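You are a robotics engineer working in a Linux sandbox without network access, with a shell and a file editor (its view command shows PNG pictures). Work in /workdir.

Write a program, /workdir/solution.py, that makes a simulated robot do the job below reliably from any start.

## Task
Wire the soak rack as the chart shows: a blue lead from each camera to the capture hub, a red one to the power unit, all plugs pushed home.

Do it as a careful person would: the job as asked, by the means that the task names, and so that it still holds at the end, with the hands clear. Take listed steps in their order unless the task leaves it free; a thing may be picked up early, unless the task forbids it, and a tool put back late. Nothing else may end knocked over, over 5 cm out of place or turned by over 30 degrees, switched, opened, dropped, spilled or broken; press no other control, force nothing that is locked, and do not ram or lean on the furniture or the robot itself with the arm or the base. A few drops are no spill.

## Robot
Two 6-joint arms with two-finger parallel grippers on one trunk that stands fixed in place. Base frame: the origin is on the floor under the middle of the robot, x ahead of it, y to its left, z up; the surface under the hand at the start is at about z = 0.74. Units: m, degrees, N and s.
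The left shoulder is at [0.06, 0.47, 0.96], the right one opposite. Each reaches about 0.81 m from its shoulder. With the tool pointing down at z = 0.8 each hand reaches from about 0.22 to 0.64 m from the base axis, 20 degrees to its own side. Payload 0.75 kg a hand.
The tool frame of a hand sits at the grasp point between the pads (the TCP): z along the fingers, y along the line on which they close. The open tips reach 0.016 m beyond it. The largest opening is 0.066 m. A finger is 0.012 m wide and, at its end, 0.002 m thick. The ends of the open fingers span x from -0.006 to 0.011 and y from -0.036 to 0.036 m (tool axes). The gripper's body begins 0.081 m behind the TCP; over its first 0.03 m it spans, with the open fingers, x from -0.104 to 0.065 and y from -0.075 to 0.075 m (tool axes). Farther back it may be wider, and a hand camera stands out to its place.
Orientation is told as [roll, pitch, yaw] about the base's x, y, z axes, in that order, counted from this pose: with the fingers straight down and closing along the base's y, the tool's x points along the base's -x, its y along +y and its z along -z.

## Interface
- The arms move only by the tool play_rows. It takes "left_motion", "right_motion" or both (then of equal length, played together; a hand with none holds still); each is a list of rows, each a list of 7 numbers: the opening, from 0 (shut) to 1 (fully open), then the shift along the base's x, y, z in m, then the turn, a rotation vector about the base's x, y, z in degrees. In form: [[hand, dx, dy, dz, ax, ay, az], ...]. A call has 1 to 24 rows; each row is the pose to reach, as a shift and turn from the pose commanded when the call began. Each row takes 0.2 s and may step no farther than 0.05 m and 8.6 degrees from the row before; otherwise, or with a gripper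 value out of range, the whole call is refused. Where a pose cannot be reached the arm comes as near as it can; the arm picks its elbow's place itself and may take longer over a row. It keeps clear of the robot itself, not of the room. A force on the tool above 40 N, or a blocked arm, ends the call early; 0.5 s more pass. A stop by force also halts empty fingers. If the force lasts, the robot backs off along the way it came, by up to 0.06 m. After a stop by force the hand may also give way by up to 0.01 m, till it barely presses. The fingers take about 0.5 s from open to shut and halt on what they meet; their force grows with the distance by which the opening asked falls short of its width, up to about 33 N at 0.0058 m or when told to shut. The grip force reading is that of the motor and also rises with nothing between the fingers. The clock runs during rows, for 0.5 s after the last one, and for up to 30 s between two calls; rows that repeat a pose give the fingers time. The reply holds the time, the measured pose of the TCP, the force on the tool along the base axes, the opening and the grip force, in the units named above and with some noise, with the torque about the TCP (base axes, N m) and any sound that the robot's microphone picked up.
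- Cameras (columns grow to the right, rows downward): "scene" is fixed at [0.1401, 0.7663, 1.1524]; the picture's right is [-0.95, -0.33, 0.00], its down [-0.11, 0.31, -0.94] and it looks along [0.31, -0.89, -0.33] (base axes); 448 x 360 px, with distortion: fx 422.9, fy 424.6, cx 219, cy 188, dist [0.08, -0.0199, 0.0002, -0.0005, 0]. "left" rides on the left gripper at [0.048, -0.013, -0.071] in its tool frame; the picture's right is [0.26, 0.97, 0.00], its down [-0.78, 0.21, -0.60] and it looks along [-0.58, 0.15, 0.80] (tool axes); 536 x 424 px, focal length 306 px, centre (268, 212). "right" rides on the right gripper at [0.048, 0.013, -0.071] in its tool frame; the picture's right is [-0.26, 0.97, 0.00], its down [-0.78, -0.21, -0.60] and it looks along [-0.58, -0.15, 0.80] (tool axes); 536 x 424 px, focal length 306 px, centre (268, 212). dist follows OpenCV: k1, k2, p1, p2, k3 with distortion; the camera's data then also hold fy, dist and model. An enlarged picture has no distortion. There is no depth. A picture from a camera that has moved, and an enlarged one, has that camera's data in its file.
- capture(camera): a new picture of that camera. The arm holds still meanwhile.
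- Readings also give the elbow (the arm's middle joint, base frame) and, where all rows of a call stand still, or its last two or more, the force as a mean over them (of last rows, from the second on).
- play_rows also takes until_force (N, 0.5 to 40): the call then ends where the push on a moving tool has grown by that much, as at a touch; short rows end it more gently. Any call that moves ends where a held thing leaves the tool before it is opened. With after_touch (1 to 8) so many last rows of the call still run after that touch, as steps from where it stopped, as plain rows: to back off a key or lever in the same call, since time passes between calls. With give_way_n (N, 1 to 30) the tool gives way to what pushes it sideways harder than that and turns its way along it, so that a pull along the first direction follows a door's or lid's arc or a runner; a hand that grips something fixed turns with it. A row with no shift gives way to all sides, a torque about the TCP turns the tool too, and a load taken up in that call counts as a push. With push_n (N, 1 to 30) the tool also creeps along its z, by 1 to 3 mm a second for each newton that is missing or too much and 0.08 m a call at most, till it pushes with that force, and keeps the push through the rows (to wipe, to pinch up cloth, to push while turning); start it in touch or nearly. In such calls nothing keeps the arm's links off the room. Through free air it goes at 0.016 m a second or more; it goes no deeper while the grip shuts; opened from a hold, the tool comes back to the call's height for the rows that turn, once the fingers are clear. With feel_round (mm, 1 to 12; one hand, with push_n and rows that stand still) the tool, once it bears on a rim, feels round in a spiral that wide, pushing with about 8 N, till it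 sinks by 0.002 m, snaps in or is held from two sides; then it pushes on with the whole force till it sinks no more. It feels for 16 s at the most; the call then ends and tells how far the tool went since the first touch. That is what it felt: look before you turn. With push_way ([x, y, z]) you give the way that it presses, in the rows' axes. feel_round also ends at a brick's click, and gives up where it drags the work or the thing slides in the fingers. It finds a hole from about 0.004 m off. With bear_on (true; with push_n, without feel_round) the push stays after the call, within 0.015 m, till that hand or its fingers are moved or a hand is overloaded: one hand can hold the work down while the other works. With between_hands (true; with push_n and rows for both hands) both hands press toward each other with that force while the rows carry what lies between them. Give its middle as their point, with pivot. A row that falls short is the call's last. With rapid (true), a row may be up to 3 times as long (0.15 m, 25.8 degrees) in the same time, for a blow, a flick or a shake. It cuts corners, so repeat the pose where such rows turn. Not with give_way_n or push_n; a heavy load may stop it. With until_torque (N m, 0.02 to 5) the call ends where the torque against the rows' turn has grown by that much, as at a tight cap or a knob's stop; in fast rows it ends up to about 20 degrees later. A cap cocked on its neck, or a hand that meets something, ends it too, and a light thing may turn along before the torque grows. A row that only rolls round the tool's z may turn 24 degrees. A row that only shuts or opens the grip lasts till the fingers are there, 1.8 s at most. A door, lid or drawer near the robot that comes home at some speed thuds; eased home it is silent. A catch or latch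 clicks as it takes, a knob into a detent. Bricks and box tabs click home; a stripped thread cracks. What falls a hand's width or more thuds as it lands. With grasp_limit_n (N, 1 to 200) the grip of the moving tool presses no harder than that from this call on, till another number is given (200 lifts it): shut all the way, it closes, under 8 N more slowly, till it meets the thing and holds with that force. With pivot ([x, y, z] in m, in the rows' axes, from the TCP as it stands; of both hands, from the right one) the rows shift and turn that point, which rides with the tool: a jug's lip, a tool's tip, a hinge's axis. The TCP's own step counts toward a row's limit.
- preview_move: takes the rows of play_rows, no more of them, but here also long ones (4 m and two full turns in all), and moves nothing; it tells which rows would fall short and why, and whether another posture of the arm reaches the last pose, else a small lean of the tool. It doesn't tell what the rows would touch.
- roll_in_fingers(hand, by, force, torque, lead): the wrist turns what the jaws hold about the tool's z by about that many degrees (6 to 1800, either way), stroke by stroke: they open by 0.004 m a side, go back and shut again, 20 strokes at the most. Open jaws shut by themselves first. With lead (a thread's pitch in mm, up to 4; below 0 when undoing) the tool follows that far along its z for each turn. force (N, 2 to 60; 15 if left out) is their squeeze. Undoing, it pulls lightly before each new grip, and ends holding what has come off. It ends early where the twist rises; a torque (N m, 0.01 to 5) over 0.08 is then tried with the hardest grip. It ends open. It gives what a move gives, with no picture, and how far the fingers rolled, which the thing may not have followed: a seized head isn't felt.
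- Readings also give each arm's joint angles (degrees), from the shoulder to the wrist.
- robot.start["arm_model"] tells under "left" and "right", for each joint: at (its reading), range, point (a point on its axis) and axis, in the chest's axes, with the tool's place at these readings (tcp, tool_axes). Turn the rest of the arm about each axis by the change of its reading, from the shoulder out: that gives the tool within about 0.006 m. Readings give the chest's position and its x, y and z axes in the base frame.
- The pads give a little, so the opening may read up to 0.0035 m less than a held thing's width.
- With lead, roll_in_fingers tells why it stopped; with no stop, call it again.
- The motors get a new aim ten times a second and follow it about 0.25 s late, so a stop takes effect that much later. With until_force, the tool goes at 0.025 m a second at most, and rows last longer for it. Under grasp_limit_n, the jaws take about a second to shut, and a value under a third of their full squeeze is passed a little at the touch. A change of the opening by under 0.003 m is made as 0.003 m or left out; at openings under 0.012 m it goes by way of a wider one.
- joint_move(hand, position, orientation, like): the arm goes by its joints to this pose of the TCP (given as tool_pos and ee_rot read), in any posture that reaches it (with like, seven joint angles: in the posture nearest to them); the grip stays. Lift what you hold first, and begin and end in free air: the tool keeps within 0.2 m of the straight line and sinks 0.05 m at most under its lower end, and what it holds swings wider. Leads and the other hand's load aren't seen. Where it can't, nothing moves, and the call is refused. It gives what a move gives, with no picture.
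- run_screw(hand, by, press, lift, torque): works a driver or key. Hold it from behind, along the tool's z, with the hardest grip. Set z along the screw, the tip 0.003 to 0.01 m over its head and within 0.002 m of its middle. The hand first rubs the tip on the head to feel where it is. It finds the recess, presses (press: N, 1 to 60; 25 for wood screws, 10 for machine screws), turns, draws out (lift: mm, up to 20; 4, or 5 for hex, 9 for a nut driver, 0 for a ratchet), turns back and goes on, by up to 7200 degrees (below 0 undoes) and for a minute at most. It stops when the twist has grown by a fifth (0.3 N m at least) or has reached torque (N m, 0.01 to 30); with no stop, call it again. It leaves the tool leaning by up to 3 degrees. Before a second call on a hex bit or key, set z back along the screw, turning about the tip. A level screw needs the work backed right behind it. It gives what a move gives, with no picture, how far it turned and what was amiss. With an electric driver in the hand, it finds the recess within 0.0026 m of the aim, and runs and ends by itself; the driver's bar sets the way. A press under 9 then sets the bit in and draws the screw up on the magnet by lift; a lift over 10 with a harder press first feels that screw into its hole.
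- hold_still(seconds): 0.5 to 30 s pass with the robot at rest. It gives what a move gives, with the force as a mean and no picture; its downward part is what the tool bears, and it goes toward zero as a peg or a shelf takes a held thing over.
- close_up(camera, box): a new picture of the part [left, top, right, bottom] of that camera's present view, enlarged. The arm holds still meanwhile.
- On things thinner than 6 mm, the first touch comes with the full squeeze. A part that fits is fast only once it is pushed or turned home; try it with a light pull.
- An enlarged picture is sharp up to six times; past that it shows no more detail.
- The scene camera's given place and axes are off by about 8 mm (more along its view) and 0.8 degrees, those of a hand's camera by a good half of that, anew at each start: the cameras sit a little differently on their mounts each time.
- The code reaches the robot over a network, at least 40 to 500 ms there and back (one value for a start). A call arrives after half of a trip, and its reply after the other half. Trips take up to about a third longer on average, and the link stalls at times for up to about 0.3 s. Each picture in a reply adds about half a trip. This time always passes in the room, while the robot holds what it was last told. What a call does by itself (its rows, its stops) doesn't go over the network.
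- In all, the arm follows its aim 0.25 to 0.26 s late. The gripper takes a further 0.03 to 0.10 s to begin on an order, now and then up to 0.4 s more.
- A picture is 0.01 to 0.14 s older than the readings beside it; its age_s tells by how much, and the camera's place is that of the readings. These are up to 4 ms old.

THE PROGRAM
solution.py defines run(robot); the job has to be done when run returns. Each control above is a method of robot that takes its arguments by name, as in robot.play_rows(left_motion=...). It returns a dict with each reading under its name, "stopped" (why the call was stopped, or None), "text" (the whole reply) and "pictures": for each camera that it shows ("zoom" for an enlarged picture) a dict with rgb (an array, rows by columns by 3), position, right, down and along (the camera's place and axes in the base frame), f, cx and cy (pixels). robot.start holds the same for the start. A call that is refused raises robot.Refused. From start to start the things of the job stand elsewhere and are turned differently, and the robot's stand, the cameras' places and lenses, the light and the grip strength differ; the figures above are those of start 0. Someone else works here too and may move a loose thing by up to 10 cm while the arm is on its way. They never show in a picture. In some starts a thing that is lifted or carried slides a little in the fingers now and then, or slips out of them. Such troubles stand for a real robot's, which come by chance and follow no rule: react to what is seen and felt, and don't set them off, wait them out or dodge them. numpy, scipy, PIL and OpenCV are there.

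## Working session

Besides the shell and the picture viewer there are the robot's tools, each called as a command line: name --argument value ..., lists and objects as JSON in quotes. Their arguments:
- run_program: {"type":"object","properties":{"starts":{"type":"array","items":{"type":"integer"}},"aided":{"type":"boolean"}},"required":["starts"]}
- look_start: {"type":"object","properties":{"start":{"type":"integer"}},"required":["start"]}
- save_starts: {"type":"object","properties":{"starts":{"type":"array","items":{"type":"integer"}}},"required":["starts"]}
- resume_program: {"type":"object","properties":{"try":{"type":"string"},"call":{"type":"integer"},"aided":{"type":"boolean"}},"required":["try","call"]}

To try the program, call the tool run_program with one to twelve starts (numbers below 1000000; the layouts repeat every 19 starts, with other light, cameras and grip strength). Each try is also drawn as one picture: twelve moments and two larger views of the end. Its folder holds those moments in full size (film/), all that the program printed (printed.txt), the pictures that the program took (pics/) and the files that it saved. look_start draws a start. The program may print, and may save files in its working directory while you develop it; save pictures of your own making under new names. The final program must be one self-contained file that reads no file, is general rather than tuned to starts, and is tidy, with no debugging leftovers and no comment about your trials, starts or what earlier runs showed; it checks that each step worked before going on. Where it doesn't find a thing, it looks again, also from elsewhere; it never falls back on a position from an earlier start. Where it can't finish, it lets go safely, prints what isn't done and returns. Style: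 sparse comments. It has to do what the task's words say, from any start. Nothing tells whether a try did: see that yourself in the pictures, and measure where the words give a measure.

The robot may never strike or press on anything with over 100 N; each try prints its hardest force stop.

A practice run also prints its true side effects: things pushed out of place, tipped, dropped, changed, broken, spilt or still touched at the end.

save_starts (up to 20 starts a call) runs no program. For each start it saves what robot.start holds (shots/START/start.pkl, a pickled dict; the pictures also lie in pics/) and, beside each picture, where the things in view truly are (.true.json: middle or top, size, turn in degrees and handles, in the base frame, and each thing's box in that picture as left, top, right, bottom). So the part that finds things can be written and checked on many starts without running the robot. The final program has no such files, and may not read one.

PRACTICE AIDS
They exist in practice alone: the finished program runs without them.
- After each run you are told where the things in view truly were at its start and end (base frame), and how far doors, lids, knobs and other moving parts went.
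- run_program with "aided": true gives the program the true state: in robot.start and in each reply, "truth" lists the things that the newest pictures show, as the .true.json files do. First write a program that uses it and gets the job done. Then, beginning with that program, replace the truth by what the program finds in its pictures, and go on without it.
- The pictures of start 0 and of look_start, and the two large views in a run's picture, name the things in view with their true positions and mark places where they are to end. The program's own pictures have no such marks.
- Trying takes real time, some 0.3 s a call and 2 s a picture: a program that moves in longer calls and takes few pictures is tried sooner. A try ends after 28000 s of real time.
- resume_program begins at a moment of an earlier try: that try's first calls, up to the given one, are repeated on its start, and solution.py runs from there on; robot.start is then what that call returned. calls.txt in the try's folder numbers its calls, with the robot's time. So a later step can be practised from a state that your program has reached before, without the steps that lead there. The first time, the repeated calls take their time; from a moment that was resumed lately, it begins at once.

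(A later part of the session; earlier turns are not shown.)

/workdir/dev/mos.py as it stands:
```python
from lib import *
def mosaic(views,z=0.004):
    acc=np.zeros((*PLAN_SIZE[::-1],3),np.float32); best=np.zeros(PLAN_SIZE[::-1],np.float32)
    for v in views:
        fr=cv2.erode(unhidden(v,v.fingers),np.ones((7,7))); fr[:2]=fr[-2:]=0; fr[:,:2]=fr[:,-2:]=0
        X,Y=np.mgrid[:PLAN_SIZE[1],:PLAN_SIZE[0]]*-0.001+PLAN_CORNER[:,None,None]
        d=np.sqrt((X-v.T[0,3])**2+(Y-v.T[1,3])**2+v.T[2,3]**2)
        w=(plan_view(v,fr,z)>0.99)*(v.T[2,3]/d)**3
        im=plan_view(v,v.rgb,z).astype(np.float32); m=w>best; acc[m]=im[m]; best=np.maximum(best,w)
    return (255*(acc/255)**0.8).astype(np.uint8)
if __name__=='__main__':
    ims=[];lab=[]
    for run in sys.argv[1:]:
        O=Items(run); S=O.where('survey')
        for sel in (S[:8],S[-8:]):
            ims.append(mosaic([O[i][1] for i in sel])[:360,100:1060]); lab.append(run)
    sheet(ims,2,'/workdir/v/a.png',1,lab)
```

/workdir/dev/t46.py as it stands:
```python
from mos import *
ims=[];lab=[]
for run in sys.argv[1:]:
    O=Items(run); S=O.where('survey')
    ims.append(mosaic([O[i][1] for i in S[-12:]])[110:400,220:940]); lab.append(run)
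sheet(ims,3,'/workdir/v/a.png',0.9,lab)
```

run_program --starts '[809240,65716,196456,142117,464077,585204,308174,475253,678213,128115,715805,311612]'

```text
start 809240: the program ran to its end; ended at 1902 s after 1269 calls; force stops 0; side effects: none; picture: runs/057_start809240/film.png
truly, at the start (base frame, m): data lead middle [0.39, 0.381, 0.742]; data plug middle [0.506, 0.371, 0.745], turned -107.0 degrees; data plug middle [0.492, 0.325, 0.745], turned -107.0 degrees; data lead middle [0.288, 0.169, 0.743]; data plug middle [0.385, 0.237, 0.745], turned -68.0 degrees; data plug middle [0.4, 0.191, 0.745], turned -70.0 degrees; data lead middle [0.33, 0.117, 0.743]; data plug middle [0.442, 0.147, 0.745], turned -87.0 degrees; data plug middle [0.445, 0.099, 0.745], turned -88.0 degrees; data lead middle [0.37, 0.042, 0.743]; data plug middle [0.486, 0.061, 0.745], turned -94.0 degrees; data plug middle [0.481, 0.013, 0.745], turned -95.0 degrees; power lead middle [0.369, -0.014, 0.743]; power plug middle [0.482, -0.028, 0.746], turned -102.0 degrees; power plug middle [0.472, -0.073, 0.746], turned -109.0 degrees; power lead middle [0.361, -0.178, 0.742]
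truly, at the end (base frame, m): data lead middle [0.408, 0.16, 0.756]; data plug middle [0.519, 0.213, 0.772], turned -90.0 degrees; data plug middle [0.519, 0.112, 0.772], turned -90.0 degrees; data lead middle [0.424, 0.162, 0.756]; data plug middle [0.519, 0.281, 0.772], turned -90.0 degrees; data plug middle [0.519, 0.042, 0.772], turned -90.0 degrees; data lead middle [0.433, 0.114, 0.755]; data plug middle [0.519, 0.247, 0.771], turned -90.0 degrees; data plug middle [0.519, -0.028, 0.772], turned -92.0 degrees; data lead middle [0.435, 0.039, 0.754]; data plug middle [0.519, 0.179, 0.772], turned -90.0 degrees; data plug middle [0.519, -0.098, 0.772], turned -90.0 degrees; power lead middle [0.434, -0.059, 0.754]; power plug middle [0.519, 0.078, 0.772], turned -90.0 degrees; power lead middle [0.434, -0.129, 0.756]; power plug middle [0.519, 0.008, 0.773], turned -90.0 degrees
All the plugs are home.

start 65716: the program ran to its end; ended at 1685 s after 1112 calls; force stops 0; side effects: none; picture: runs/057_start65716/film.png
truly, at the start (base frame, m): data lead middle [0.379, 0.209, 0.742]; data plug middle [0.492, 0.236, 0.745], turned -88.0 degrees; data plug middle [0.493, 0.188, 0.745], turned -88.0 degrees; data lead middle [0.31, 0.084, 0.742]; data plug middle [0.388, 0.167, 0.745], turned -67.0 degrees; data plug middle [0.42, 0.128, 0.745], turned -59.0 degrees; data lead middle [0.309, 0.056, 0.745]; data plug middle [0.427, 0.07, 0.745], turned -96.0 degrees; data plug middle [0.417, 0.022, 0.745], turned -93.0 degrees; data lead middle [0.335, -0.049, 0.742]; data plug middle [0.446, -0.014, 0.745], turned -84.0 degrees; data plug middle [0.45, -0.062, 0.745], turned -84.0 degrees; power lead middle [0.373, -0.123, 0.742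]; power plug middle [0.488, -0.136, 0.746], turned -108.0 degrees; power plug middle [0.473, -0.182, 0.746], turned -108.0 degrees; power lead middle [0.263, -0.199, 0.742]
truly, at the end (base frame, m): data lead middle [0.408, 0.059, 0.756]; data plug middle [0.519, 0.113, 0.772], turned -90.0 degrees; data plug middle [0.519, 0.012, 0.772], turned -90.0 degrees; data lead middle [0.424, 0.063, 0.756]; data plug middle [0.519, 0.181, 0.772], turned -90.0 degrees; data plug middle [0.519, -0.058, 0.772], turned -90.0 degrees; data lead middle [0.434, 0.008, 0.755]; data plug middle [0.519, 0.147, 0.772], turned -90.0 degrees; data plug middle [0.519, -0.128, 0.772], turned -90.0 degrees; data lead middle [0.435, -0.059, 0.754]; data plug middle [0.519, 0.079, 0.772], turned -90.0 degrees; data plug middle [0.519, -0.198, 0.772], turned -90.0 degrees; power lead middle [0.434, -0.162, 0.754]; power plug middle [0.519, -0.022, 0.772], turned -90.0 degrees; power plug middle [0.519, -0.299, 0.772], turned -90.0 degrees; power lead middle [0.433, -0.227, 0.756]
All the plugs are home.

start 196456: the program ran to its end; ended at 1837 s after 1105 calls; force stops 1, the hardest at 40 N; side effects: none; picture: runs/057_start196456/film.png
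truly, at the start (base frame, m): data lead middle [0.316, 0.289, 0.742]; data plug middle [0.421, 0.34, 0.745], turned -74.0 degrees; data plug middle [0.431, 0.294, 0.745], turned -83.0 degrees; data lead middle [0.3, 0.239, 0.743]; data plug middle [0.416, 0.241, 0.745], turned -99.0 degrees; data plug middle [0.408, 0.193, 0.745], turned -98.0 degrees; data lead middle [0.349, 0.153, 0.742]; data plug middle [0.466, 0.152, 0.745], turned -102.0 degrees; data plug middle [0.455, 0.105, 0.745], turned -102.0 degrees; data lead middle [0.335, 0.008, 0.742]; data plug middle [0.439, 0.061, 0.745], turned -75.0 degrees; data plug middle [0.451, 0.014, 0.745], turned -75.0 degrees; power lead middle [0.32, -0.101, 0.742]; power plug middle [0.413, -0.034, 0.746], turned -66.0 degrees; power plug middle [0.435, -0.076, 0.746], turned -66.0 degrees; power lead middle [0.315, -0.15, 0.744]
truly, at the end (base frame, m): data lead middle [0.408, 0.159, 0.756]; data plug middle [0.519, 0.213, 0.772], turned -90.0 degrees; data plug middle [0.519, 0.112, 0.772], turned -90.0 degrees; data lead middle [0.424, 0.162, 0.756]; data plug middle [0.519, 0.281, 0.772], turned -90.0 degrees; data plug middle [0.519, 0.042, 0.772], turned -90.0 degrees; data lead middle [0.434, 0.111, 0.756]; data plug middle [0.519, 0.247, 0.772], turned -90.0 degrees; data plug middle [0.519, -0.028, 0.772], turned -90.0 degrees; data lead middle [0.435, 0.04, 0.753]; data plug middle [0.519, 0.179, 0.772], turned -90.0 degrees; data plug middle [0.519, -0.098, 0.772], turned -90.0 degrees; power lead middle [0.435, -0.063, 0.755]; power plug middle [0.519, 0.078, 0.772], turned -90.0 degrees; power plug middle [0.519, -0.199, 0.772], turned -90.0 degrees; power lead middle [0.433, -0.129, 0.757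]
All the plugs are home.

start 142117: the program ran to its end; ended at 2166 s after 1223 calls; force stops 8, the hardest at 40 N; side effects: none; picture: runs/057_start142117/film.png
truly, at the start (base frame, m): data lead middle [0.366, 0.392, 0.742]; data plug middle [0.482, 0.39, 0.745], turned -103.0 degrees; data plug middle [0.472, 0.343, 0.745], turned -103.0 degrees; data lead middle [0.309, 0.214, 0.742]; data plug middle [0.412, 0.268, 0.745], turned -74.0 degrees; data plug middle [0.425, 0.221, 0.745], turned -74.0 degrees; data lead middle [0.341, 0.143, 0.742]; data plug middle [0.451, 0.181, 0.745], turned -83.0 degrees; data plug middle [0.457, 0.133, 0.745], turned -83.0 degrees; data lead middle [0.309, 0.027, 0.742]; data plug middle [0.422, 0.057, 0.745], turned -87.0 degrees; data plug middle [0.424, 0.009, 0.745], turned -87.0 degrees; power lead middle [0.359, -0.067, 0.742]; power plug middle [0.471, -0.035, 0.746], turned -86.0 degrees; power plug middle [0.475, -0.083, 0.746], turned -86.0 degrees; power lead middle [0.289, -0.162, 0.742]
truly, at the end (base frame, m): data lead middle [0.408, 0.16, 0.756]; data plug middle [0.519, 0.213, 0.772], turned -90.0 degrees; data plug middle [0.519, 0.112, 0.772], turned -90.0 degrees; data lead middle [0.425, 0.164, 0.756]; data plug middle [0.519, 0.281, 0.772], turned -90.0 degrees; data plug middle [0.519, 0.042, 0.772], turned -90.0 degrees; data lead middle [0.434, 0.111, 0.757]; data plug middle [0.519, 0.247, 0.772], turned -90.0 degrees; data plug middle [0.519, -0.028, 0.772], turned -90.0 degrees; data lead middle [0.435, 0.041, 0.754]; data plug middle [0.519, 0.179, 0.772], turned -90.0 degrees; data plug middle [0.519, -0.098, 0.772], turned -90.0 degrees; power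 lead middle [0.434, -0.06, 0.753]; power plug middle [0.519, 0.078, 0.772], turned -89.0 degrees; power plug middle [0.519, -0.199, 0.772], turned -90.0 degrees; power lead middle [0.433, -0.13, 0.755]
Trouble with the blue plug for camera B: it did not go into its socket
All the plugs are home.

start 464077: the program ran to its end; ended at 1736 s after 1066 calls; force stops 1, the hardest at 40 N; side effects: none; picture: runs/057_start464077/film.png
truly, at the start (base frame, m): data lead middle [0.354, 0.384, 0.742]; data plug middle [0.456, 0.44, 0.745], turned -73.0 degrees; data plug middle [0.47, 0.394, 0.745], turned -73.0 degrees; data lead middle [0.277, 0.203, 0.742]; data plug middle [0.389, 0.235, 0.745], turned -85.0 degrees; data plug middle [0.392, 0.19, 0.746], turned -87.0 degrees; data lead middle [0.364, 0.226, 0.743]; data plug middle [0.474, 0.252, 0.745], turned -83.0 degrees; data plug middle [0.48, 0.204, 0.745], turned -83.0 degrees; data lead middle [0.351, 0.159, 0.743]; data plug middle [0.467, 0.154, 0.745], turned -105.0 degrees; data plug middle [0.455, 0.107, 0.745], turned -105.0 degrees; power lead middle [0.349, 0.067, 0.742]; power plug middle [0.465, 0.056, 0.746], turned -108.0 degrees; power plug middle [0.451, 0.01, 0.746], turned -108.0 degrees; power lead middle [0.363, -0.023, 0.742]
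truly, at the end (base frame, m): data lead middle [0.408, 0.259, 0.756]; data plug middle [0.519, 0.313, 0.772], turned -90.0 degrees; data plug middle [0.519, 0.212, 0.772], turned -90.0 degrees; data lead middle [0.433, 0.209, 0.755]; data plug middle [0.519, 0.347, 0.772], turned -90.0 degrees; data plug middle [0.519, 0.072, 0.772], turned -90.0 degrees; data lead middle [0.424, 0.264, 0.756]; data plug middle [0.519, 0.381, 0.772], turned -90.0 degrees; data plug middle [0.519, 0.142, 0.772], turned -90.0 degrees; data lead middle [0.436, 0.144, 0.756]; data plug middle [0.519, 0.279, 0.772], turned -90.0 degrees; data plug middle [0.519, 0.002, 0.772], turned -90.0 degrees; power lead middle [0.434, 0.039, 0.754]; power plug middle [0.519, 0.178, 0.772], turned -90.0 degrees; power plug middle [0.519, -0.099, 0.772], turned -90.0 degrees; power lead middle [0.434, -0.031, 0.755]
All the plugs are home.

start 585204: the program ran to its end; ended at 1928 s after 1289 calls; force stops 2, the hardest at 40 N; side effects: none; picture: runs/057_start585204/film.png
truly, at the start (base frame, m): data lead middle [0.365, 0.395, 0.744]; data plug middle [0.476, 0.441, 0.745], turned -81.0 degrees; data plug middle [0.477, 0.392, 0.745], turned -77.0 degrees; data lead middle [0.353, 0.372, 0.743]; data plug middle [0.467, 0.347, 0.745], turned -112.0 degrees; data plug middle [0.447, 0.304, 0.745], turned -114.0 degrees; data lead middle [0.308, 0.222, 0.743]; data plug middle [0.423, 0.242, 0.745], turned -91.0 degrees; data plug middle [0.42, 0.196, 0.745], turned -93.0 degrees; data lead middle [0.329, 0.162, 0.743]; data plug middle [0.444, 0.152, 0.745], turned -105.0 degrees; data plug middle [0.432, 0.106, 0.745], turned -108.0 degrees; power lead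 middle [0.371, 0.03, 0.742]; power plug middle [0.482, 0.065, 0.746], turned -85.0 degrees; power plug middle [0.487, 0.017, 0.746], turned -85.0 degrees; power lead middle [0.302, -0.019, 0.745]
truly, at the end (base frame, m): data lead middle [0.423, 0.247, 0.755]; data plug middle [0.519, 0.212, 0.772], turned -90.0 degrees; data plug middle [0.519, 0.313, 0.772], turned -90.0 degrees; data lead middle [0.426, 0.262, 0.755]; data plug middle [0.519, 0.381, 0.772], turned -90.0 degrees; data plug middle [0.519, 0.142, 0.772], turned -90.0 degrees; data lead middle [0.433, 0.209, 0.756]; data plug middle [0.519, 0.347, 0.772], turned -90.0 degrees; data plug middle [0.519, 0.072, 0.772], turned -90.0 degrees; data lead middle [0.436, 0.143, 0.756]; data plug middle [0.519, 0.279, 0.772], turned -90.0 degrees; data plug middle [0.519, 0.003, 0.772], turned -90.0 degrees; power lead middle [0.434, 0.043, 0.755]; power plug middle [0.519, 0.178, 0.772], turned -90.0 degrees; power plug middle [0.519, -0.099, 0.772], turned -90.0 degrees; power lead middle [0.44, -0.032, 0.758]
Trouble with the red plug for camera C: it sits badly in the fingers
Trouble with the blue plug for camera A: the left arm stopped in row 4 (left hand): the force on the tool passed its limit at 40 N (the readings are from after the stop); the commanded pose is now the measured one
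All the plugs are home.

start 308174: the program ran to its end; ended at 1886 s after 1088 calls; force stops 1, the hardest at 40 N; side effects: none; picture: runs/057_start308174/film.png
truly, at the start (base frame, m): data lead middle [0.336, 0.365, 0.742]; data plug middle [0.449, 0.388, 0.745], turned -87.0 degrees; data plug middle [0.451, 0.34, 0.745], turned -93.0 degrees; data lead middle [0.363, 0.289, 0.742]; data plug middle [0.474, 0.26, 0.745], turned -115.0 degrees; data plug middle [0.456, 0.216, 0.745], turned -117.0 degrees; data lead middle [0.273, 0.048, 0.742]; data plug middle [0.382, 0.089, 0.745], turned -82.0 degrees; data plug middle [0.389, 0.041, 0.745], turned -82.0 degrees; data lead middle [0.349, 0.026, 0.743]; data plug middle [0.461, 0.044, 0.745], turned -92.0 degrees; data plug middle [0.46, -0.004, 0.745], turned -92.0 degrees; power lead middle [0.364, -0.051, 0.742]; power plug middle [0.48, -0.042, 0.746], turned -98.0 degrees; power plug middle [0.474, -0.09, 0.746], turned -98.0 degrees; power lead middle [0.355, -0.125, 0.742]
truly, at the end (base frame, m): data lead middle [0.408, 0.159, 0.756]; data plug middle [0.519, 0.213, 0.772], turned -90.0 degrees; data plug middle [0.519, 0.112, 0.772], turned -90.0 degrees; data lead middle [0.424, 0.162, 0.756]; data plug middle [0.519, 0.281, 0.772], turned -90.0 degrees; data plug middle [0.519, 0.042, 0.772], turned -90.0 degrees; data lead middle [0.435, 0.112, 0.756]; data plug middle [0.519, 0.247, 0.772], turned -90.0 degrees; data plug middle [0.519, -0.028, 0.772], turned -90.0 degrees; data lead middle [0.435, 0.042, 0.753]; data plug middle [0.519, 0.179, 0.772], turned -90.0 degrees; data plug middle [0.519, -0.098, 0.772], turned -90.0 degrees; power lead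 middle [0.436, -0.065, 0.755]; power plug middle [0.519, 0.078, 0.772], turned -89.0 degrees; power lead middle [0.45, -0.13, 0.763]; power plug middle [0.519, 0.008, 0.772], turned 91.0 degrees
All the plugs are home.

start 475253: the program ran to its end; ended at 1854 s after 1030 calls; force stops 1, the hardest at 40 N; side effects: none; picture: runs/057_start475253/film.png
truly, at the start (base frame, m): data lead middle [0.388, 0.276, 0.744]; data plug middle [0.493, 0.328, 0.745], turned -74.0 degrees; data plug middle [0.504, 0.281, 0.745], turned -76.0 degrees; data lead middle [0.359, 0.248, 0.742]; data plug middle [0.47, 0.212, 0.745], turned -117.0 degrees; data plug middle [0.445, 0.171, 0.745], turned -115.0 degrees; data lead middle [0.297, 0.057, 0.743]; data plug middle [0.4, 0.113, 0.745], turned -73.0 degrees; data plug middle [0.412, 0.066, 0.745], turned -71.0 degrees; data lead middle [0.367, 0.025, 0.744]; data plug middle [0.484, 0.047, 0.745], turned -91.0 degrees; data plug middle [0.478, 0.0, 0.745], turned -96.0 degrees; power lead middle [0.36, -0.046, 0.745]; power plug middle [0.473, -0.067, 0.746], turned -112.0 degrees; power plug middle [0.457, -0.112, 0.746], turned -113.0 degrees; power lead middle [0.273, -0.163, 0.742]
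truly, at the end (base frame, m): data lead middle [0.408, 0.109, 0.756]; data plug middle [0.519, 0.163, 0.772], turned -90.0 degrees; data plug middle [0.519, 0.062, 0.772], turned -90.0 degrees; data lead middle [0.426, 0.116, 0.756]; data plug middle [0.519, 0.231, 0.772], turned -90.0 degrees; data plug middle [0.519, -0.008, 0.772], turned -90.0 degrees; data lead middle [0.438, 0.059, 0.753]; data plug middle [0.519, 0.197, 0.772], turned -90.0 degrees; data plug middle [0.519, -0.078, 0.772], turned -90.0 degrees; data lead middle [0.453, -0.019, 0.756]; data plug middle [0.519, 0.129, 0.772], turned -90.0 degrees; data plug middle [0.519, -0.148, 0.772], turned -90.0 degrees; power lead middle [0.468, -0.092, 0.763]; power plug middle [0.519, 0.028, 0.772], turned -89.0 degrees; power lead middle [0.433, -0.179, 0.755]; power plug middle [0.519, -0.042, 0.772], turned -90.0 degrees
All the plugs are home.

start 678213: the program ran to its end; ended at 1955 s after 1119 calls; force stops 0; side effects: none; picture: runs/057_start678213/film.png
truly, at the start (base frame, m): data lead middle [0.338, 0.394, 0.742]; data plug middle [0.453, 0.372, 0.745], turned -113.0 degrees; data plug middle [0.434, 0.328, 0.745], turned -113.0 degrees; data lead middle [0.36, 0.221, 0.742]; data plug middle [0.469, 0.261, 0.745], turned -82.0 degrees; data plug middle [0.476, 0.213, 0.745], turned -82.0 degrees; data lead middle [0.355, 0.148, 0.742]; data plug middle [0.47, 0.167, 0.745], turned -93.0 degrees; data plug middle [0.468, 0.119, 0.745], turned -93.0 degrees; data lead middle [0.321, 0.075, 0.742]; data plug middle [0.437, 0.08, 0.745], turned -99.0 degrees; data plug middle [0.429, 0.033, 0.745], turned -99.0 degrees; power lead middle [0.353, -0.101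, 0.742]; power plug middle [0.451, -0.038, 0.746], turned -73.0 degrees; power plug middle [0.468, -0.082, 0.746], turned -70.0 degrees; power lead middle [0.342, -0.121, 0.745]
truly, at the end (base frame, m): data lead middle [0.408, 0.159, 0.756]; data plug middle [0.519, 0.213, 0.772], turned -90.0 degrees; data plug middle [0.519, 0.112, 0.772], turned -90.0 degrees; data lead middle [0.424, 0.163, 0.755]; data plug middle [0.519, 0.281, 0.772], turned -90.0 degrees; data plug middle [0.519, 0.042, 0.772], turned -90.0 degrees; data lead middle [0.436, 0.113, 0.756]; data plug middle [0.519, 0.247, 0.772], turned -90.0 degrees; data plug middle [0.519, -0.028, 0.772], turned -90.0 degrees; data lead middle [0.437, 0.043, 0.754]; data plug middle [0.519, 0.179, 0.772], turned -90.0 degrees; data plug middle [0.519, -0.098, 0.772], turned -90.0 degrees; power lead middle [0.435, -0.06, 0.753]; power plug middle [0.519, 0.078, 0.772], turned -90.0 degrees; power plug middle [0.519, -0.199, 0.772], turned -90.0 degrees; power lead middle [0.434, -0.129, 0.755]
All the plugs are home.

start 128115: the program ran to its end; ended at 2286 s after 1580 calls; force stops 0; side effects: none; picture: runs/057_start128115/film.png
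truly, at the start (base frame, m): data lead middle [0.362, 0.377, 0.742]; data plug middle [0.477, 0.357, 0.745], turned -112.0 degrees; data plug middle [0.459, 0.313, 0.745], turned -112.0 degrees; data lead middle [0.273, 0.139, 0.742]; data plug middle [0.38, 0.184, 0.745], turned -79.0 degrees; data plug middle [0.389, 0.137, 0.745], turned -79.0 degrees; data lead middle [0.368, 0.164, 0.743]; data plug middle [0.483, 0.179, 0.745], turned -98.0 degrees; data plug middle [0.476, 0.132, 0.745], turned -98.0 degrees; data lead middle [0.31, 0.041, 0.742]; data plug middle [0.425, 0.064, 0.745], turned -91.0 degrees; data plug middle [0.424, 0.016, 0.745], turned -91.0 degrees; power lead middle [0.333, -0.024, 0.742]; power plug middle [0.45, -0.026, 0.746], turned -103.0 degrees; power plug middle [0.439, -0.073, 0.746], turned -103.0 degrees; power lead middle [0.333, -0.13, 0.742]
truly, at the end (base frame, m): data lead middle [0.407, 0.161, 0.756]; data plug middle [0.519, 0.213, 0.772], turned -90.0 degrees; data plug middle [0.519, 0.112, 0.772], turned -90.0 degrees; data lead middle [0.46, 0.095, 0.757]; data plug middle [0.519, 0.247, 0.771], turned -90.0 degrees; data plug middle [0.519, -0.028, 0.772], turned -90.0 degrees; data lead middle [0.423, 0.162, 0.757]; data plug middle [0.519, 0.281, 0.772], turned -90.0 degrees; data plug middle [0.519, 0.042, 0.772], turned -90.0 degrees; data lead middle [0.435, 0.04, 0.753]; data plug middle [0.519, 0.179, 0.772], turned -89.0 degrees; data plug middle [0.519, -0.098, 0.772], turned -90.0 degrees; power lead middle [0.435, -0.059, 0.751]; power plug middle [0.519, 0.078, 0.772], turned -90.0 degrees; power plug middle [0.519, -0.199, 0.772], turned -91.0 degrees; power lead middle [0.446, -0.107, 0.756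]
Trouble with the blue plug for camera C: the right arm stopped in row 7 (right hand): the held thing left the tool; the commanded pose is now the measured one
All the plugs are home.

start 715805: the program ran to its end; ended at 1923 s after 1090 calls; force stops 0; side effects: none; picture: runs/057_start715805/film.png
truly, at the start (base frame, m): data lead middle [0.303, 0.303, 0.742]; data plug middle [0.417, 0.281, 0.745], turned -113.0 degrees; data plug middle [0.398, 0.237, 0.745], turned -113.0 degrees; data lead middle [0.275, 0.188, 0.742]; data plug middle [0.391, 0.183, 0.745], turned -104.0 degrees; data plug middle [0.379, 0.137, 0.745], turned -104.0 degrees; data lead middle [0.367, 0.11, 0.742]; data plug middle [0.482, 0.138, 0.745], turned -117.0 degrees; data plug middle [0.46, 0.095, 0.745], turned -117.0 degrees; data lead middle [0.365, 0.029, 0.742]; data plug middle [0.482, 0.053, 0.745], turned -86.0 degrees; data plug middle [0.476, 0.006, 0.745], turned -89.0 degrees; power lead middle [0.36, -0.047, 0.742]; power plug middle [0.477, -0.057, 0.746], turned -105.0 degrees; power plug middle [0.461, -0.102, 0.746], turned -110.0 degrees; power lead middle [0.325, -0.213, 0.742]
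truly, at the end (base frame, m): data lead middle [0.408, 0.109, 0.756]; data plug middle [0.519, 0.163, 0.772], turned -90.0 degrees; data plug middle [0.519, 0.062, 0.772], turned -90.0 degrees; data lead middle [0.426, 0.115, 0.757]; data plug middle [0.519, 0.231, 0.772], turned -90.0 degrees; data plug middle [0.519, -0.008, 0.772], turned -90.0 degrees; data lead middle [0.443, 0.049, 0.755]; data plug middle [0.519, 0.197, 0.772], turned -90.0 degrees; data plug middle [0.519, -0.078, 0.772], turned -90.0 degrees; data lead middle [0.435, -0.01, 0.754]; data plug middle [0.519, 0.129, 0.772], turned -90.0 degrees; data plug middle [0.519, -0.148, 0.772], turned -90.0 degrees; power lead middle [0.434, -0.111, 0.755]; power plug middle [0.519, 0.028, 0.772], turned -89.0 degrees; power plug middle [0.519, -0.249, 0.772], turned -90.0 degrees; power lead middle [0.433, -0.179, 0.755]
All the plugs are home.

start 311612: the program ran to its end; ended at 2053 s after 1117 calls; force stops 1, the hardest at 40 N; side effects: none; picture: runs/057_start311612/film.png
truly, at the start (base frame, m): data lead middle [0.324, 0.334, 0.743]; data plug middle [0.432, 0.375, 0.745], turned -82.0 degrees; data plug middle [0.44, 0.328, 0.745], turned -82.0 degrees; data lead middle [0.296, 0.289, 0.743]; data plug middle [0.407, 0.245, 0.745], turned -116.0 degrees; data plug middle [0.375, 0.21, 0.745], turned -125.0 degrees; data lead middle [0.339, 0.186, 0.742]; data plug middle [0.447, 0.144, 0.745], turned -123.0 degrees; data plug middle [0.421, 0.104, 0.745], turned -123.0 degrees; data lead middle [0.339, 0.047, 0.742]; data plug middle [0.455, 0.057, 0.745], turned -97.0 degrees; data plug middle [0.449, 0.009, 0.745], turned -97.0 degrees; power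 lead middle [0.355, -0.024, 0.742]; power plug middle [0.472, -0.031, 0.746], turned -105.0 degrees; power plug middle [0.459, -0.077, 0.746], turned -105.0 degrees; power lead middle [0.319, -0.21, 0.742]
truly, at the end (base frame, m): data lead middle [0.418, 0.174, 0.761]; data plug middle [0.519, 0.213, 0.772], turned -90.0 degrees; data plug middle [0.519, 0.112, 0.772], turned -90.0 degrees; data lead middle [0.438, 0.151, 0.76]; data plug middle [0.519, 0.281, 0.772], turned -90.0 degrees; data plug middle [0.519, 0.042, 0.772], turned -90.0 degrees; data lead middle [0.435, 0.112, 0.755]; data plug middle [0.519, 0.247, 0.772], turned -90.0 degrees; data plug middle [0.519, -0.028, 0.772], turned -90.0 degrees; data lead middle [0.435, 0.04, 0.753]; data plug middle [0.519, 0.179, 0.772], turned -90.0 degrees; data plug middle [0.519, -0.098, 0.772], turned -90.0 degrees; power lead middle [0.434, -0.06, 0.754]; power plug middle [0.519, 0.078, 0.772], turned -89.0 degrees; power plug middle [0.519, -0.199, 0.772], turned -90.0 degrees; power lead middle [0.433, -0.129, 0.757]
All the plugs are home.
```

```bash
cd /workdir/dev; OMP_NUM_THREADS=1 python3 t46.py $(cd ../runs; ls -d 057_*); cd ..; for r in runs/057_*; do echo "--- $r"; grep -nE "== uncover|FAILED|STOP|pop|thud|AMBIG" $r/log.txt | cut -c1-260 | sed -E 's/the force on the tool passed its limit at 40 N \(the readings are from after the stop\); the commanded pose is now the measured one/40N/'; done | head -150
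```

```text
--- runs/057_start128115
244:== uncover blue plug for camera B [-170.9  226.9    4.4    2.2    0.8   16.4] [-170.   151.2    5.     0.    -0.     0. ] t 915.5 pic 112
584:       ['heard: pop']
607:       ['heard: pop']
647:      STOP stopped in row 7 (right hand): the held thing left the tool; the commanded pose is now the measured one [-187.4  -33.4   46.   147.3   25.   110.2] [-1.6, -4.9, 0.2]
648:  FAILED Failed('the right arm stopped in row 7 (right hand): the held thing left the tool; the commanded pose is now the measured one') 
--- runs/057_start142117
293:      STOP stopped in row 4 (right hand): 40N [-18.7  16.8  43.6 166.8  22.4 174.6] [10.0, 11.8, 2.8]
448:      STOP stopped in row 4 (left hand): 40N [ -19.9   51.2   47.3 -178.9   14.4 -179.9] [9.8, -13.5, 2.0]
461:      STOP stopped in row 4 (left hand): 40N [ -20.7   50.8   48.2 -179.    13.9 -179.6] [11.4, -12.8, 2.2]
475:      STOP stopped in row 4 (left hand): 40N [ -20.2   50.9   47.7 -178.7   15.8 -179.4] [8.0, -8.9, 2.0]
489:      STOP stopped in row 4 (left hand): 40N [ -20.8   51.1   47.4 -178.3   17.5 -179.3] [9.5, -10.6, 2.9]
503:      STOP stopped in row 2 (left hand): 40N [ -25.7   47.6   45.4 -178.7   18.1 -179.7] [8.3, -11.3, -0.6]
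517:      STOP stopped in row 2 (left hand): 40N [ -20.7   50.7   47.8 -178.6   18.5 -179.4] [10.0, -12.7, 1.4]
531:      STOP stopped in row 4 (left hand): 40N [ -25.9   45.7   46.7 -178.3   19.3 -179.1] [8.7, -11.4, -1.6]
533:  FAILED Failed('it did not go into its socket') 
--- runs/057_start196456
233:      STOP stopped in row 4 (left hand): 40N [ -15.7   88.6   44.2 -179.6   16.  -179.8] [2.9, -2.0, 0.9]
--- runs/057_start308174
143:== uncover blue plug for camera C [-163.   109.2    4.4   -0.8    1.2   40.6] [-170.    26.2    5.     0.    -0.     0. ] t 683.5 pic 77
421:      STOP stopped in row 5 (left hand): 40N [ -13.6   52.1   46.2 -179.3   15.4 -179.5] [12.9, -14.8, 2.7]
--- runs/057_start311612
338:      STOP stopped in row 5 (right hand): 40N [-16.6  14.1  46.3 166.7  20.2 175.1] [-10.9, -11.5, 1.8]
390:== uncover red plug for camera D [-169.  -319.     5.4   -0.2    0.7   -4.8] [-150. -248.    6.    0.   -0.    0.] t 1508.0 pic 143
--- runs/057_start464077
252:      STOP stopped in row 5 (left hand): 40N [ -17.2  -88.2   46.8 -180.    27.1 -179.3] [11.4, -17.4, 2.0]
258:== uncover blue plug for camera C [-170.1   94.7    4.2   -2.3    1.1   25.2] [-170.    23.3    5.     0.    -0.     0. ] t 994.4 pic 117
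--- runs/057_start475253
432:      STOP stopped in row 4 (left hand): 40N [ -15.6  122.    46.1 -179.6   20.1 -179. ] [3.0, -4.3, 3.3]
--- runs/057_start585204
286:== uncover blue plug for camera C [-170.   108.7    4.4   -1.7    1.    27.5] [-170.    42.3    5.     0.    -0.     0. ] t 1041.5 pic 127
358:      STOP stopped in row 5 (right hand): 40N [-19.3 -55.6  41.8 154.2  19.7 169.6] [5.3, 5.6, 2.9]
362:  FAILED Failed('it sits badly in the fingers') 
435:== uncover blue plug for camera A [-169.   308.1    4.4    1.4    0.8    1.4] [-150.   229.4    5.     0.    -0.     0. ] t 1403.5 pic 169
443:      STOP stopped in row 4 (left hand): 40N [-162.3  228.2   27.3 -179.5   17.1 -180. ] [-3.5, 1.6, 5.9]
444:  FAILED Failed('the left arm stopped in row 4 (left hand): 40N') 
--- runs/057_start65716
--- runs/057_start678213
135:== uncover red plug for camera B [-168.7 -117.     5.2    0.1    1.    -3.3] [-170.     5.1    6.     0.    -0.     0. ] t 648.4 pic 78
--- runs/057_start715805
336:      STOP stopped in row 4 (right hand): the arm was blocked; the commanded pose is now the measured one [-23.   51.3  44.4 177.5  42.9 178.6] [5.9, 8.1, -1.0]
--- runs/057_start809240
152:== uncover red plug for camera A [-165.7  -19.7    5.4    0.1    0.9   -1.1] [-170.   51.    6.    0.   -0.    0.] t 755.5 pic 96
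```

View /workdir/v/a.png

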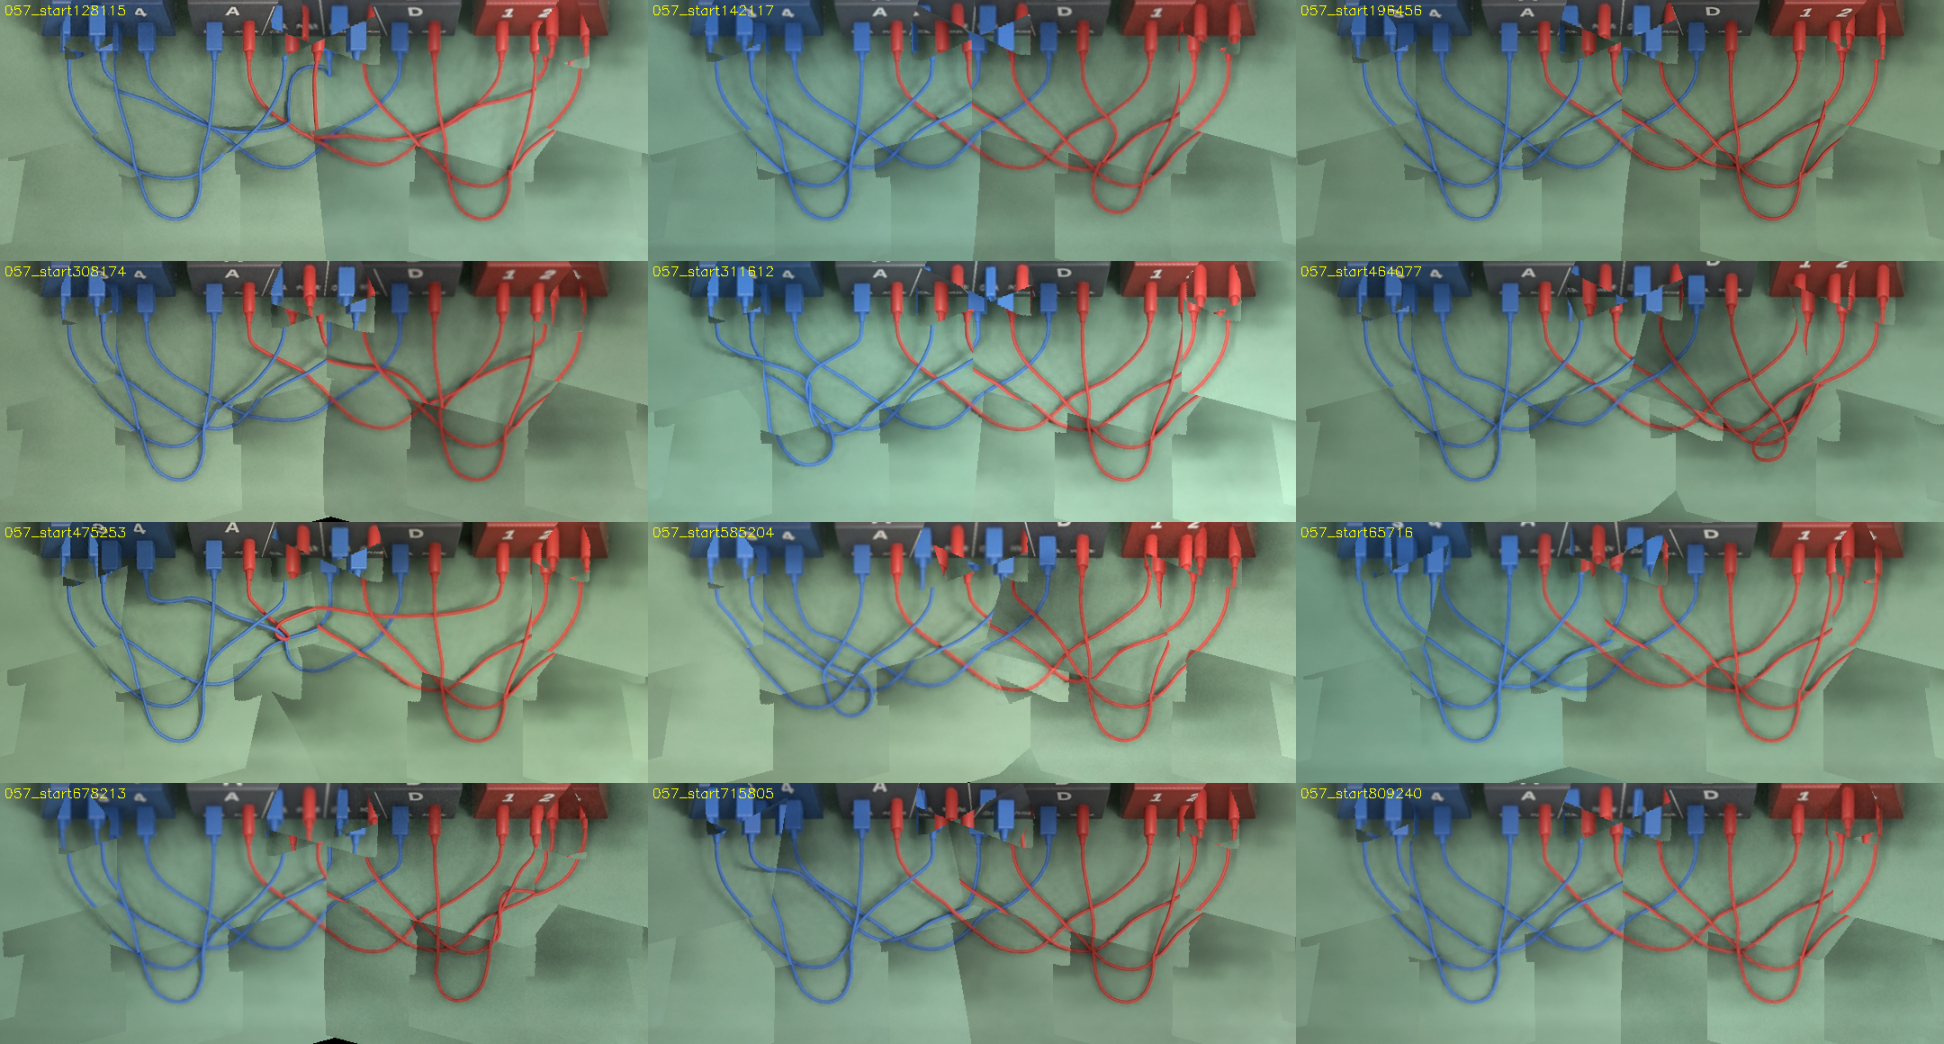

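```bash
cd /workdir; sed -n 428,565p runs/057_start142117/log.txt | grep -v "step" | cut -c1-260 | sed -E 's/the force on the tool passed its limit at 40 N \(the readings are from after the stop\); the commanded pose is now the measured one/40N/'
```

```text
  lined [25.7  -1.57  0.12 -0.24  0.53 -0.02] 10
    push 3 [ 2.62 -1.45 -1.  ] [-0.05 -0.44 -0.63] [-3.1, -2.7, 8.9] False
    push 6.5 [ 2.61 -1.18 -0.91] [-0.22 -0.75 -0.58] [-30.2, 22.3, 8.7] False
    slack [ 1.   -1.12 -1.23]
  held [ 1.5  0.7 -0.7  0.4 -3.3  0.2] 0.79 labels 1 play [-0.01 -0.    0.01 -0.02  0.03  0.01] tip in plug [-17.26  -2.3   -0.41]
  lined [26.3   0.87 -0.81 -0.27  3.21  0.05] 8
    push 3 [ 4.72  1.36 -1.07] [-0.05 -0.08  0.29] [-19.7, 16.7, 1.4] False
    push 6.5 [ 7.37  0.84 -1.13] [ 0.34 -0.18  0.01] [-21.6, 13.0, 4.8] False
      STOP stopped in row 4 (left hand): 40N [ -19.9   51.2   47.3 -178.9   14.4 -179.9] [9.8, -13.5, 2.0]
    slack [ 8.28  0.59 -1.21]
      anchor left [-0.17  2.23  0.77 -0.02  0.07  0.07] None
  held [ 0.3  0.  -0.4  0.1 -0.1 -0.2] 0.79 labels 1 play [ 0.  0.  0.  0.  0. -0.] tip in plug [-17.57  -2.41  -0.01]
  lined [26.01  2.15 -2.92  0.15  0.05  0.91] 8
    push 3 [ 5.61 -0.09 -0.82] [-0.18  0.01  0.01] [-17.6, 14.8, 1.9] False
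    push 6.5 [ 7.45 -0.33 -0.88] [-0.06 -0.4  -0.13] [-28.6, 21.0, 5.0] False
      STOP stopped in row 4 (left hand): 40N [ -20.7   50.8   48.2 -179.    13.9 -179.6] [11.4, -12.8, 2.2]
    slack [ 7.73 -0.72 -0.91]
      anchor left [-0.15  2.23  0.8  -0.11 -0.19  0.19] None
  held [-0.2  0.  -0.4  0.1  1.8  0. ] 0.78 labels 1 play [ 0.   -0.   -0.    0.   -0.01 -0.  ] tip in plug [-17.4   -2.41  -0.16]
  lined [26.8   2.69 -2.76  0.15 -1.65  0.72] 9
    push 3 [ 5.07 -0.05 -2.08] [ 0.07 -0.06  0.31] [-19.8, 17.2, 2.1] False
    push 6.5 [ 6.54  0.52 -2.01] [ 0.36 -0.36 -0.09] [-24.3, 15.8, 5.4] False
    push 10 [ 8.66  0.86 -2.26] [ 0.27 -0.47 -0.4 ] [-17.6, 3.9, 6.9] False
      STOP stopped in row 4 (left hand): 40N [ -20.2   50.9   47.7 -178.7   15.8 -179.4] [8.0, -8.9, 2.0]
    slack [ 8.6   0.48 -2.35]
      anchor left [-0.3   2.34  0.71  0.4  -0.05 -0.15] None
  held [-0.1 -0.  -0.3  0.2  1.4 -0.1] 0.73 labels 1 play [-0.   -0.    0.   -0.01  0.01  0.  ] tip in plug [-17.3   -2.39  -0.25]
  lined [26.76  2.97 -2.14 -0.14 -1.76  0.52] 10
    push 3 [ 4.18  1.27 -1.08] [ 0.15 -0.47 -0.16] [-19.2, 16.9, 3.7] False
    push 6.5 [ 4.56  1.47 -1.18] [ 0.15 -0.47 -0.36] [-14.6, 5.4, 7.8] False
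    push 10 [ 8.24  2.16 -1.12] [ 0.62 -0.25 -0.41] [-15.8, 2.6, 6.2] False
      STOP stopped in row 4 (left hand): 40N [ -20.8   51.1   47.4 -178.3   17.5 -179.3] [9.5, -10.6, 2.9]
    slack [ 8.3   1.72 -1.16]
      anchor left [-0.15  2.3   0.9  -0.17  0.11  0.26] None
  held [ 0.1  0.  -0.5  0.   0.9 -0. ] 0.76 labels 1 play [-0.01 -0.   -0.   -0.01  0.    0.  ] tip in plug [-17.41  -2.44  -0.07]
  lined [26.45  2.62 -2.24 -0.03 -1.04  0.64] 11
    push 3 [ 3.96 -1.3  -0.96] [ 0.   -0.37 -0.01] [-18.4, 14.8, 4.3] False
    push 6.5 [ 4.19 -2.19 -1.65] [ 0.11 -0.57  0.04] [-24.9, 17.7, 5.2] False
    push 10 [ 4.29 -2.38 -1.65] [ 0.2  -0.57 -0.03] [-32.0, 20.4, 6.8] False
      STOP stopped in row 2 (left hand): 40N [ -25.7   47.6   45.4 -178.7   18.1 -179.7] [8.3, -11.3, -0.6]
    slack [ 3.85 -2.96 -2.39]
      anchor left [-0.18  2.49  0.5   0.02  0.29  0.07] None
  held [-0.2 -0.   0.1 -0.1  0.2  0.1] 0.76 labels 1 play [ 0.01 -0.   -0.01  0.   -0.02 -0.  ] tip in plug [-17.23  -2.39  -0.24]
  lined [27.53  2.44 -1.7   0.05 -0.4   0.34] 11
    push 3 [ 4.65  0.32 -1.71] [ 0.21 -0.23  0.05] [-15.8, 13.6, 2.2] False
    push 6.5 [ 7.48 -0.64 -1.88] [ 0.5  -0.13 -0.04] [-25.0, 17.7, 4.9] False
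    push 10 [ 8.7  -0.59 -1.93] [ 0.31 -0.24 -0.29] [-23.7, 10.5, 6.6] False
      STOP stopped in row 2 (left hand): 40N [ -20.7   50.7   47.8 -178.6   18.5 -179.4] [10.0, -12.7, 1.4]
    slack [ 8.62 -1.08 -2.11]
      anchor left [-0.1   2.4   0.56 -0.14  0.32  0.14] None
  held [ 0.2  0.  -0.5 -0.   1.  -0.1] 0.75 labels 1 play [ 0.01 -0.   -0.01  0.01 -0.02 -0.  ] tip in plug [-17.4   -2.46  -0.01]
  lined [26.    2.13 -2.63 -0.02 -1.11  0.4 ] 12
    push 3 [ 4.21  0.16 -0.76] [ 0.01 -0.34 -0.14] [-18.5, 17.4, 4.1] False
    push 6.5 [ 4.24 -0.77 -1.25] [ 0.2  -0.54 -0.26] [-26.1, 20.1, 4.3] False
    push 10 [ 4.22 -1.67 -1.3 ] [ 0.48 -0.63 -0.25] [-27.5, 15.3, 5.3] False
      STOP stopped in row 4 (left hand): 40N [ -25.9   45.7   46.7 -178.3   19.3 -179.1] [8.7, -11.4, -1.6]
    slack [ 3.89 -2.31 -2.35]
  FAILED Failed('it did not go into its socket') 
      anchor left [-0.15  2.28  0.96 -0.09  0.05  0.34] None
== blue plug for camera B [-171.   75.    5.    0.   -0.    0.] t 1756.3 pic 165
  close [-171.    61.7    3.8    1.6    1.8  -43.4] 0.99 True
  room 21.0 17.0 0
  plan ('left', np.float64(-24.212573964323624))
  grip -14 30 21.0
  hover [ 0.6 -0.2  1.  -1.8 -0.2 -0.1] 1.0
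  at [ 0.12 -0.65  0.38 -0.26 -0.19 -0.02] 0.0
  closed 0.0149
  held [ 0.5  1.5 -0.4  0.4  0.2 -0.2] 0.77 labels 1 play [-0.    0.    0.01  0.    0.01  0.  ] tip in plug [-15.18  -1.56  -2.38]
  lined [26.63 -1.68  0.96 -0.58 -0.48  0.48] 14
    push 3 [ 3.06  0.56 -0.2 ] [ 0.01 -0.22  0.12] [-15.9, 14.1, 2.6] False
    push 6.5 [ 5.74  0.18 -0.43] [ 0.45 -0.21 -0.35] [-23.4, 16.7, 5.0] False
    push 10 [ 7.09  0.07 -0.38] [ 0.29 -0.53 -0.42] [-29.4, 19.2, 5.3] False
       ['heard: snap']
    push 14 [10.97  0.7  -0.21] [ 0.66 -0.32 -0.24] [-27.4, 12.4, 3.0] True
    slack [11.01  0.01 -0.26]
  home [ 0.5  0.2 -0.1 -0.8  0.4 -0.1] 0.99
== blue plug for camera A [-47.2 350.4   4.6  -0.7   0.6 -13.1] t 1811.6 pic 170
  close [-47.5 350.2   4.2  -0.1   0.8 -12.8] 0.99 True
  room 21.0 30.7 0
  plan ('left', np.float64(-17.15688347960827))
  grip -14 30 21.0
  hover [ 0.1  0.1  0.9 -0.1 -0.3 -0.1] 1.0
  at [-0.49  0.6  -0.28 -0.09  0.13  0.07] 0.0
  closed 0.0149
```

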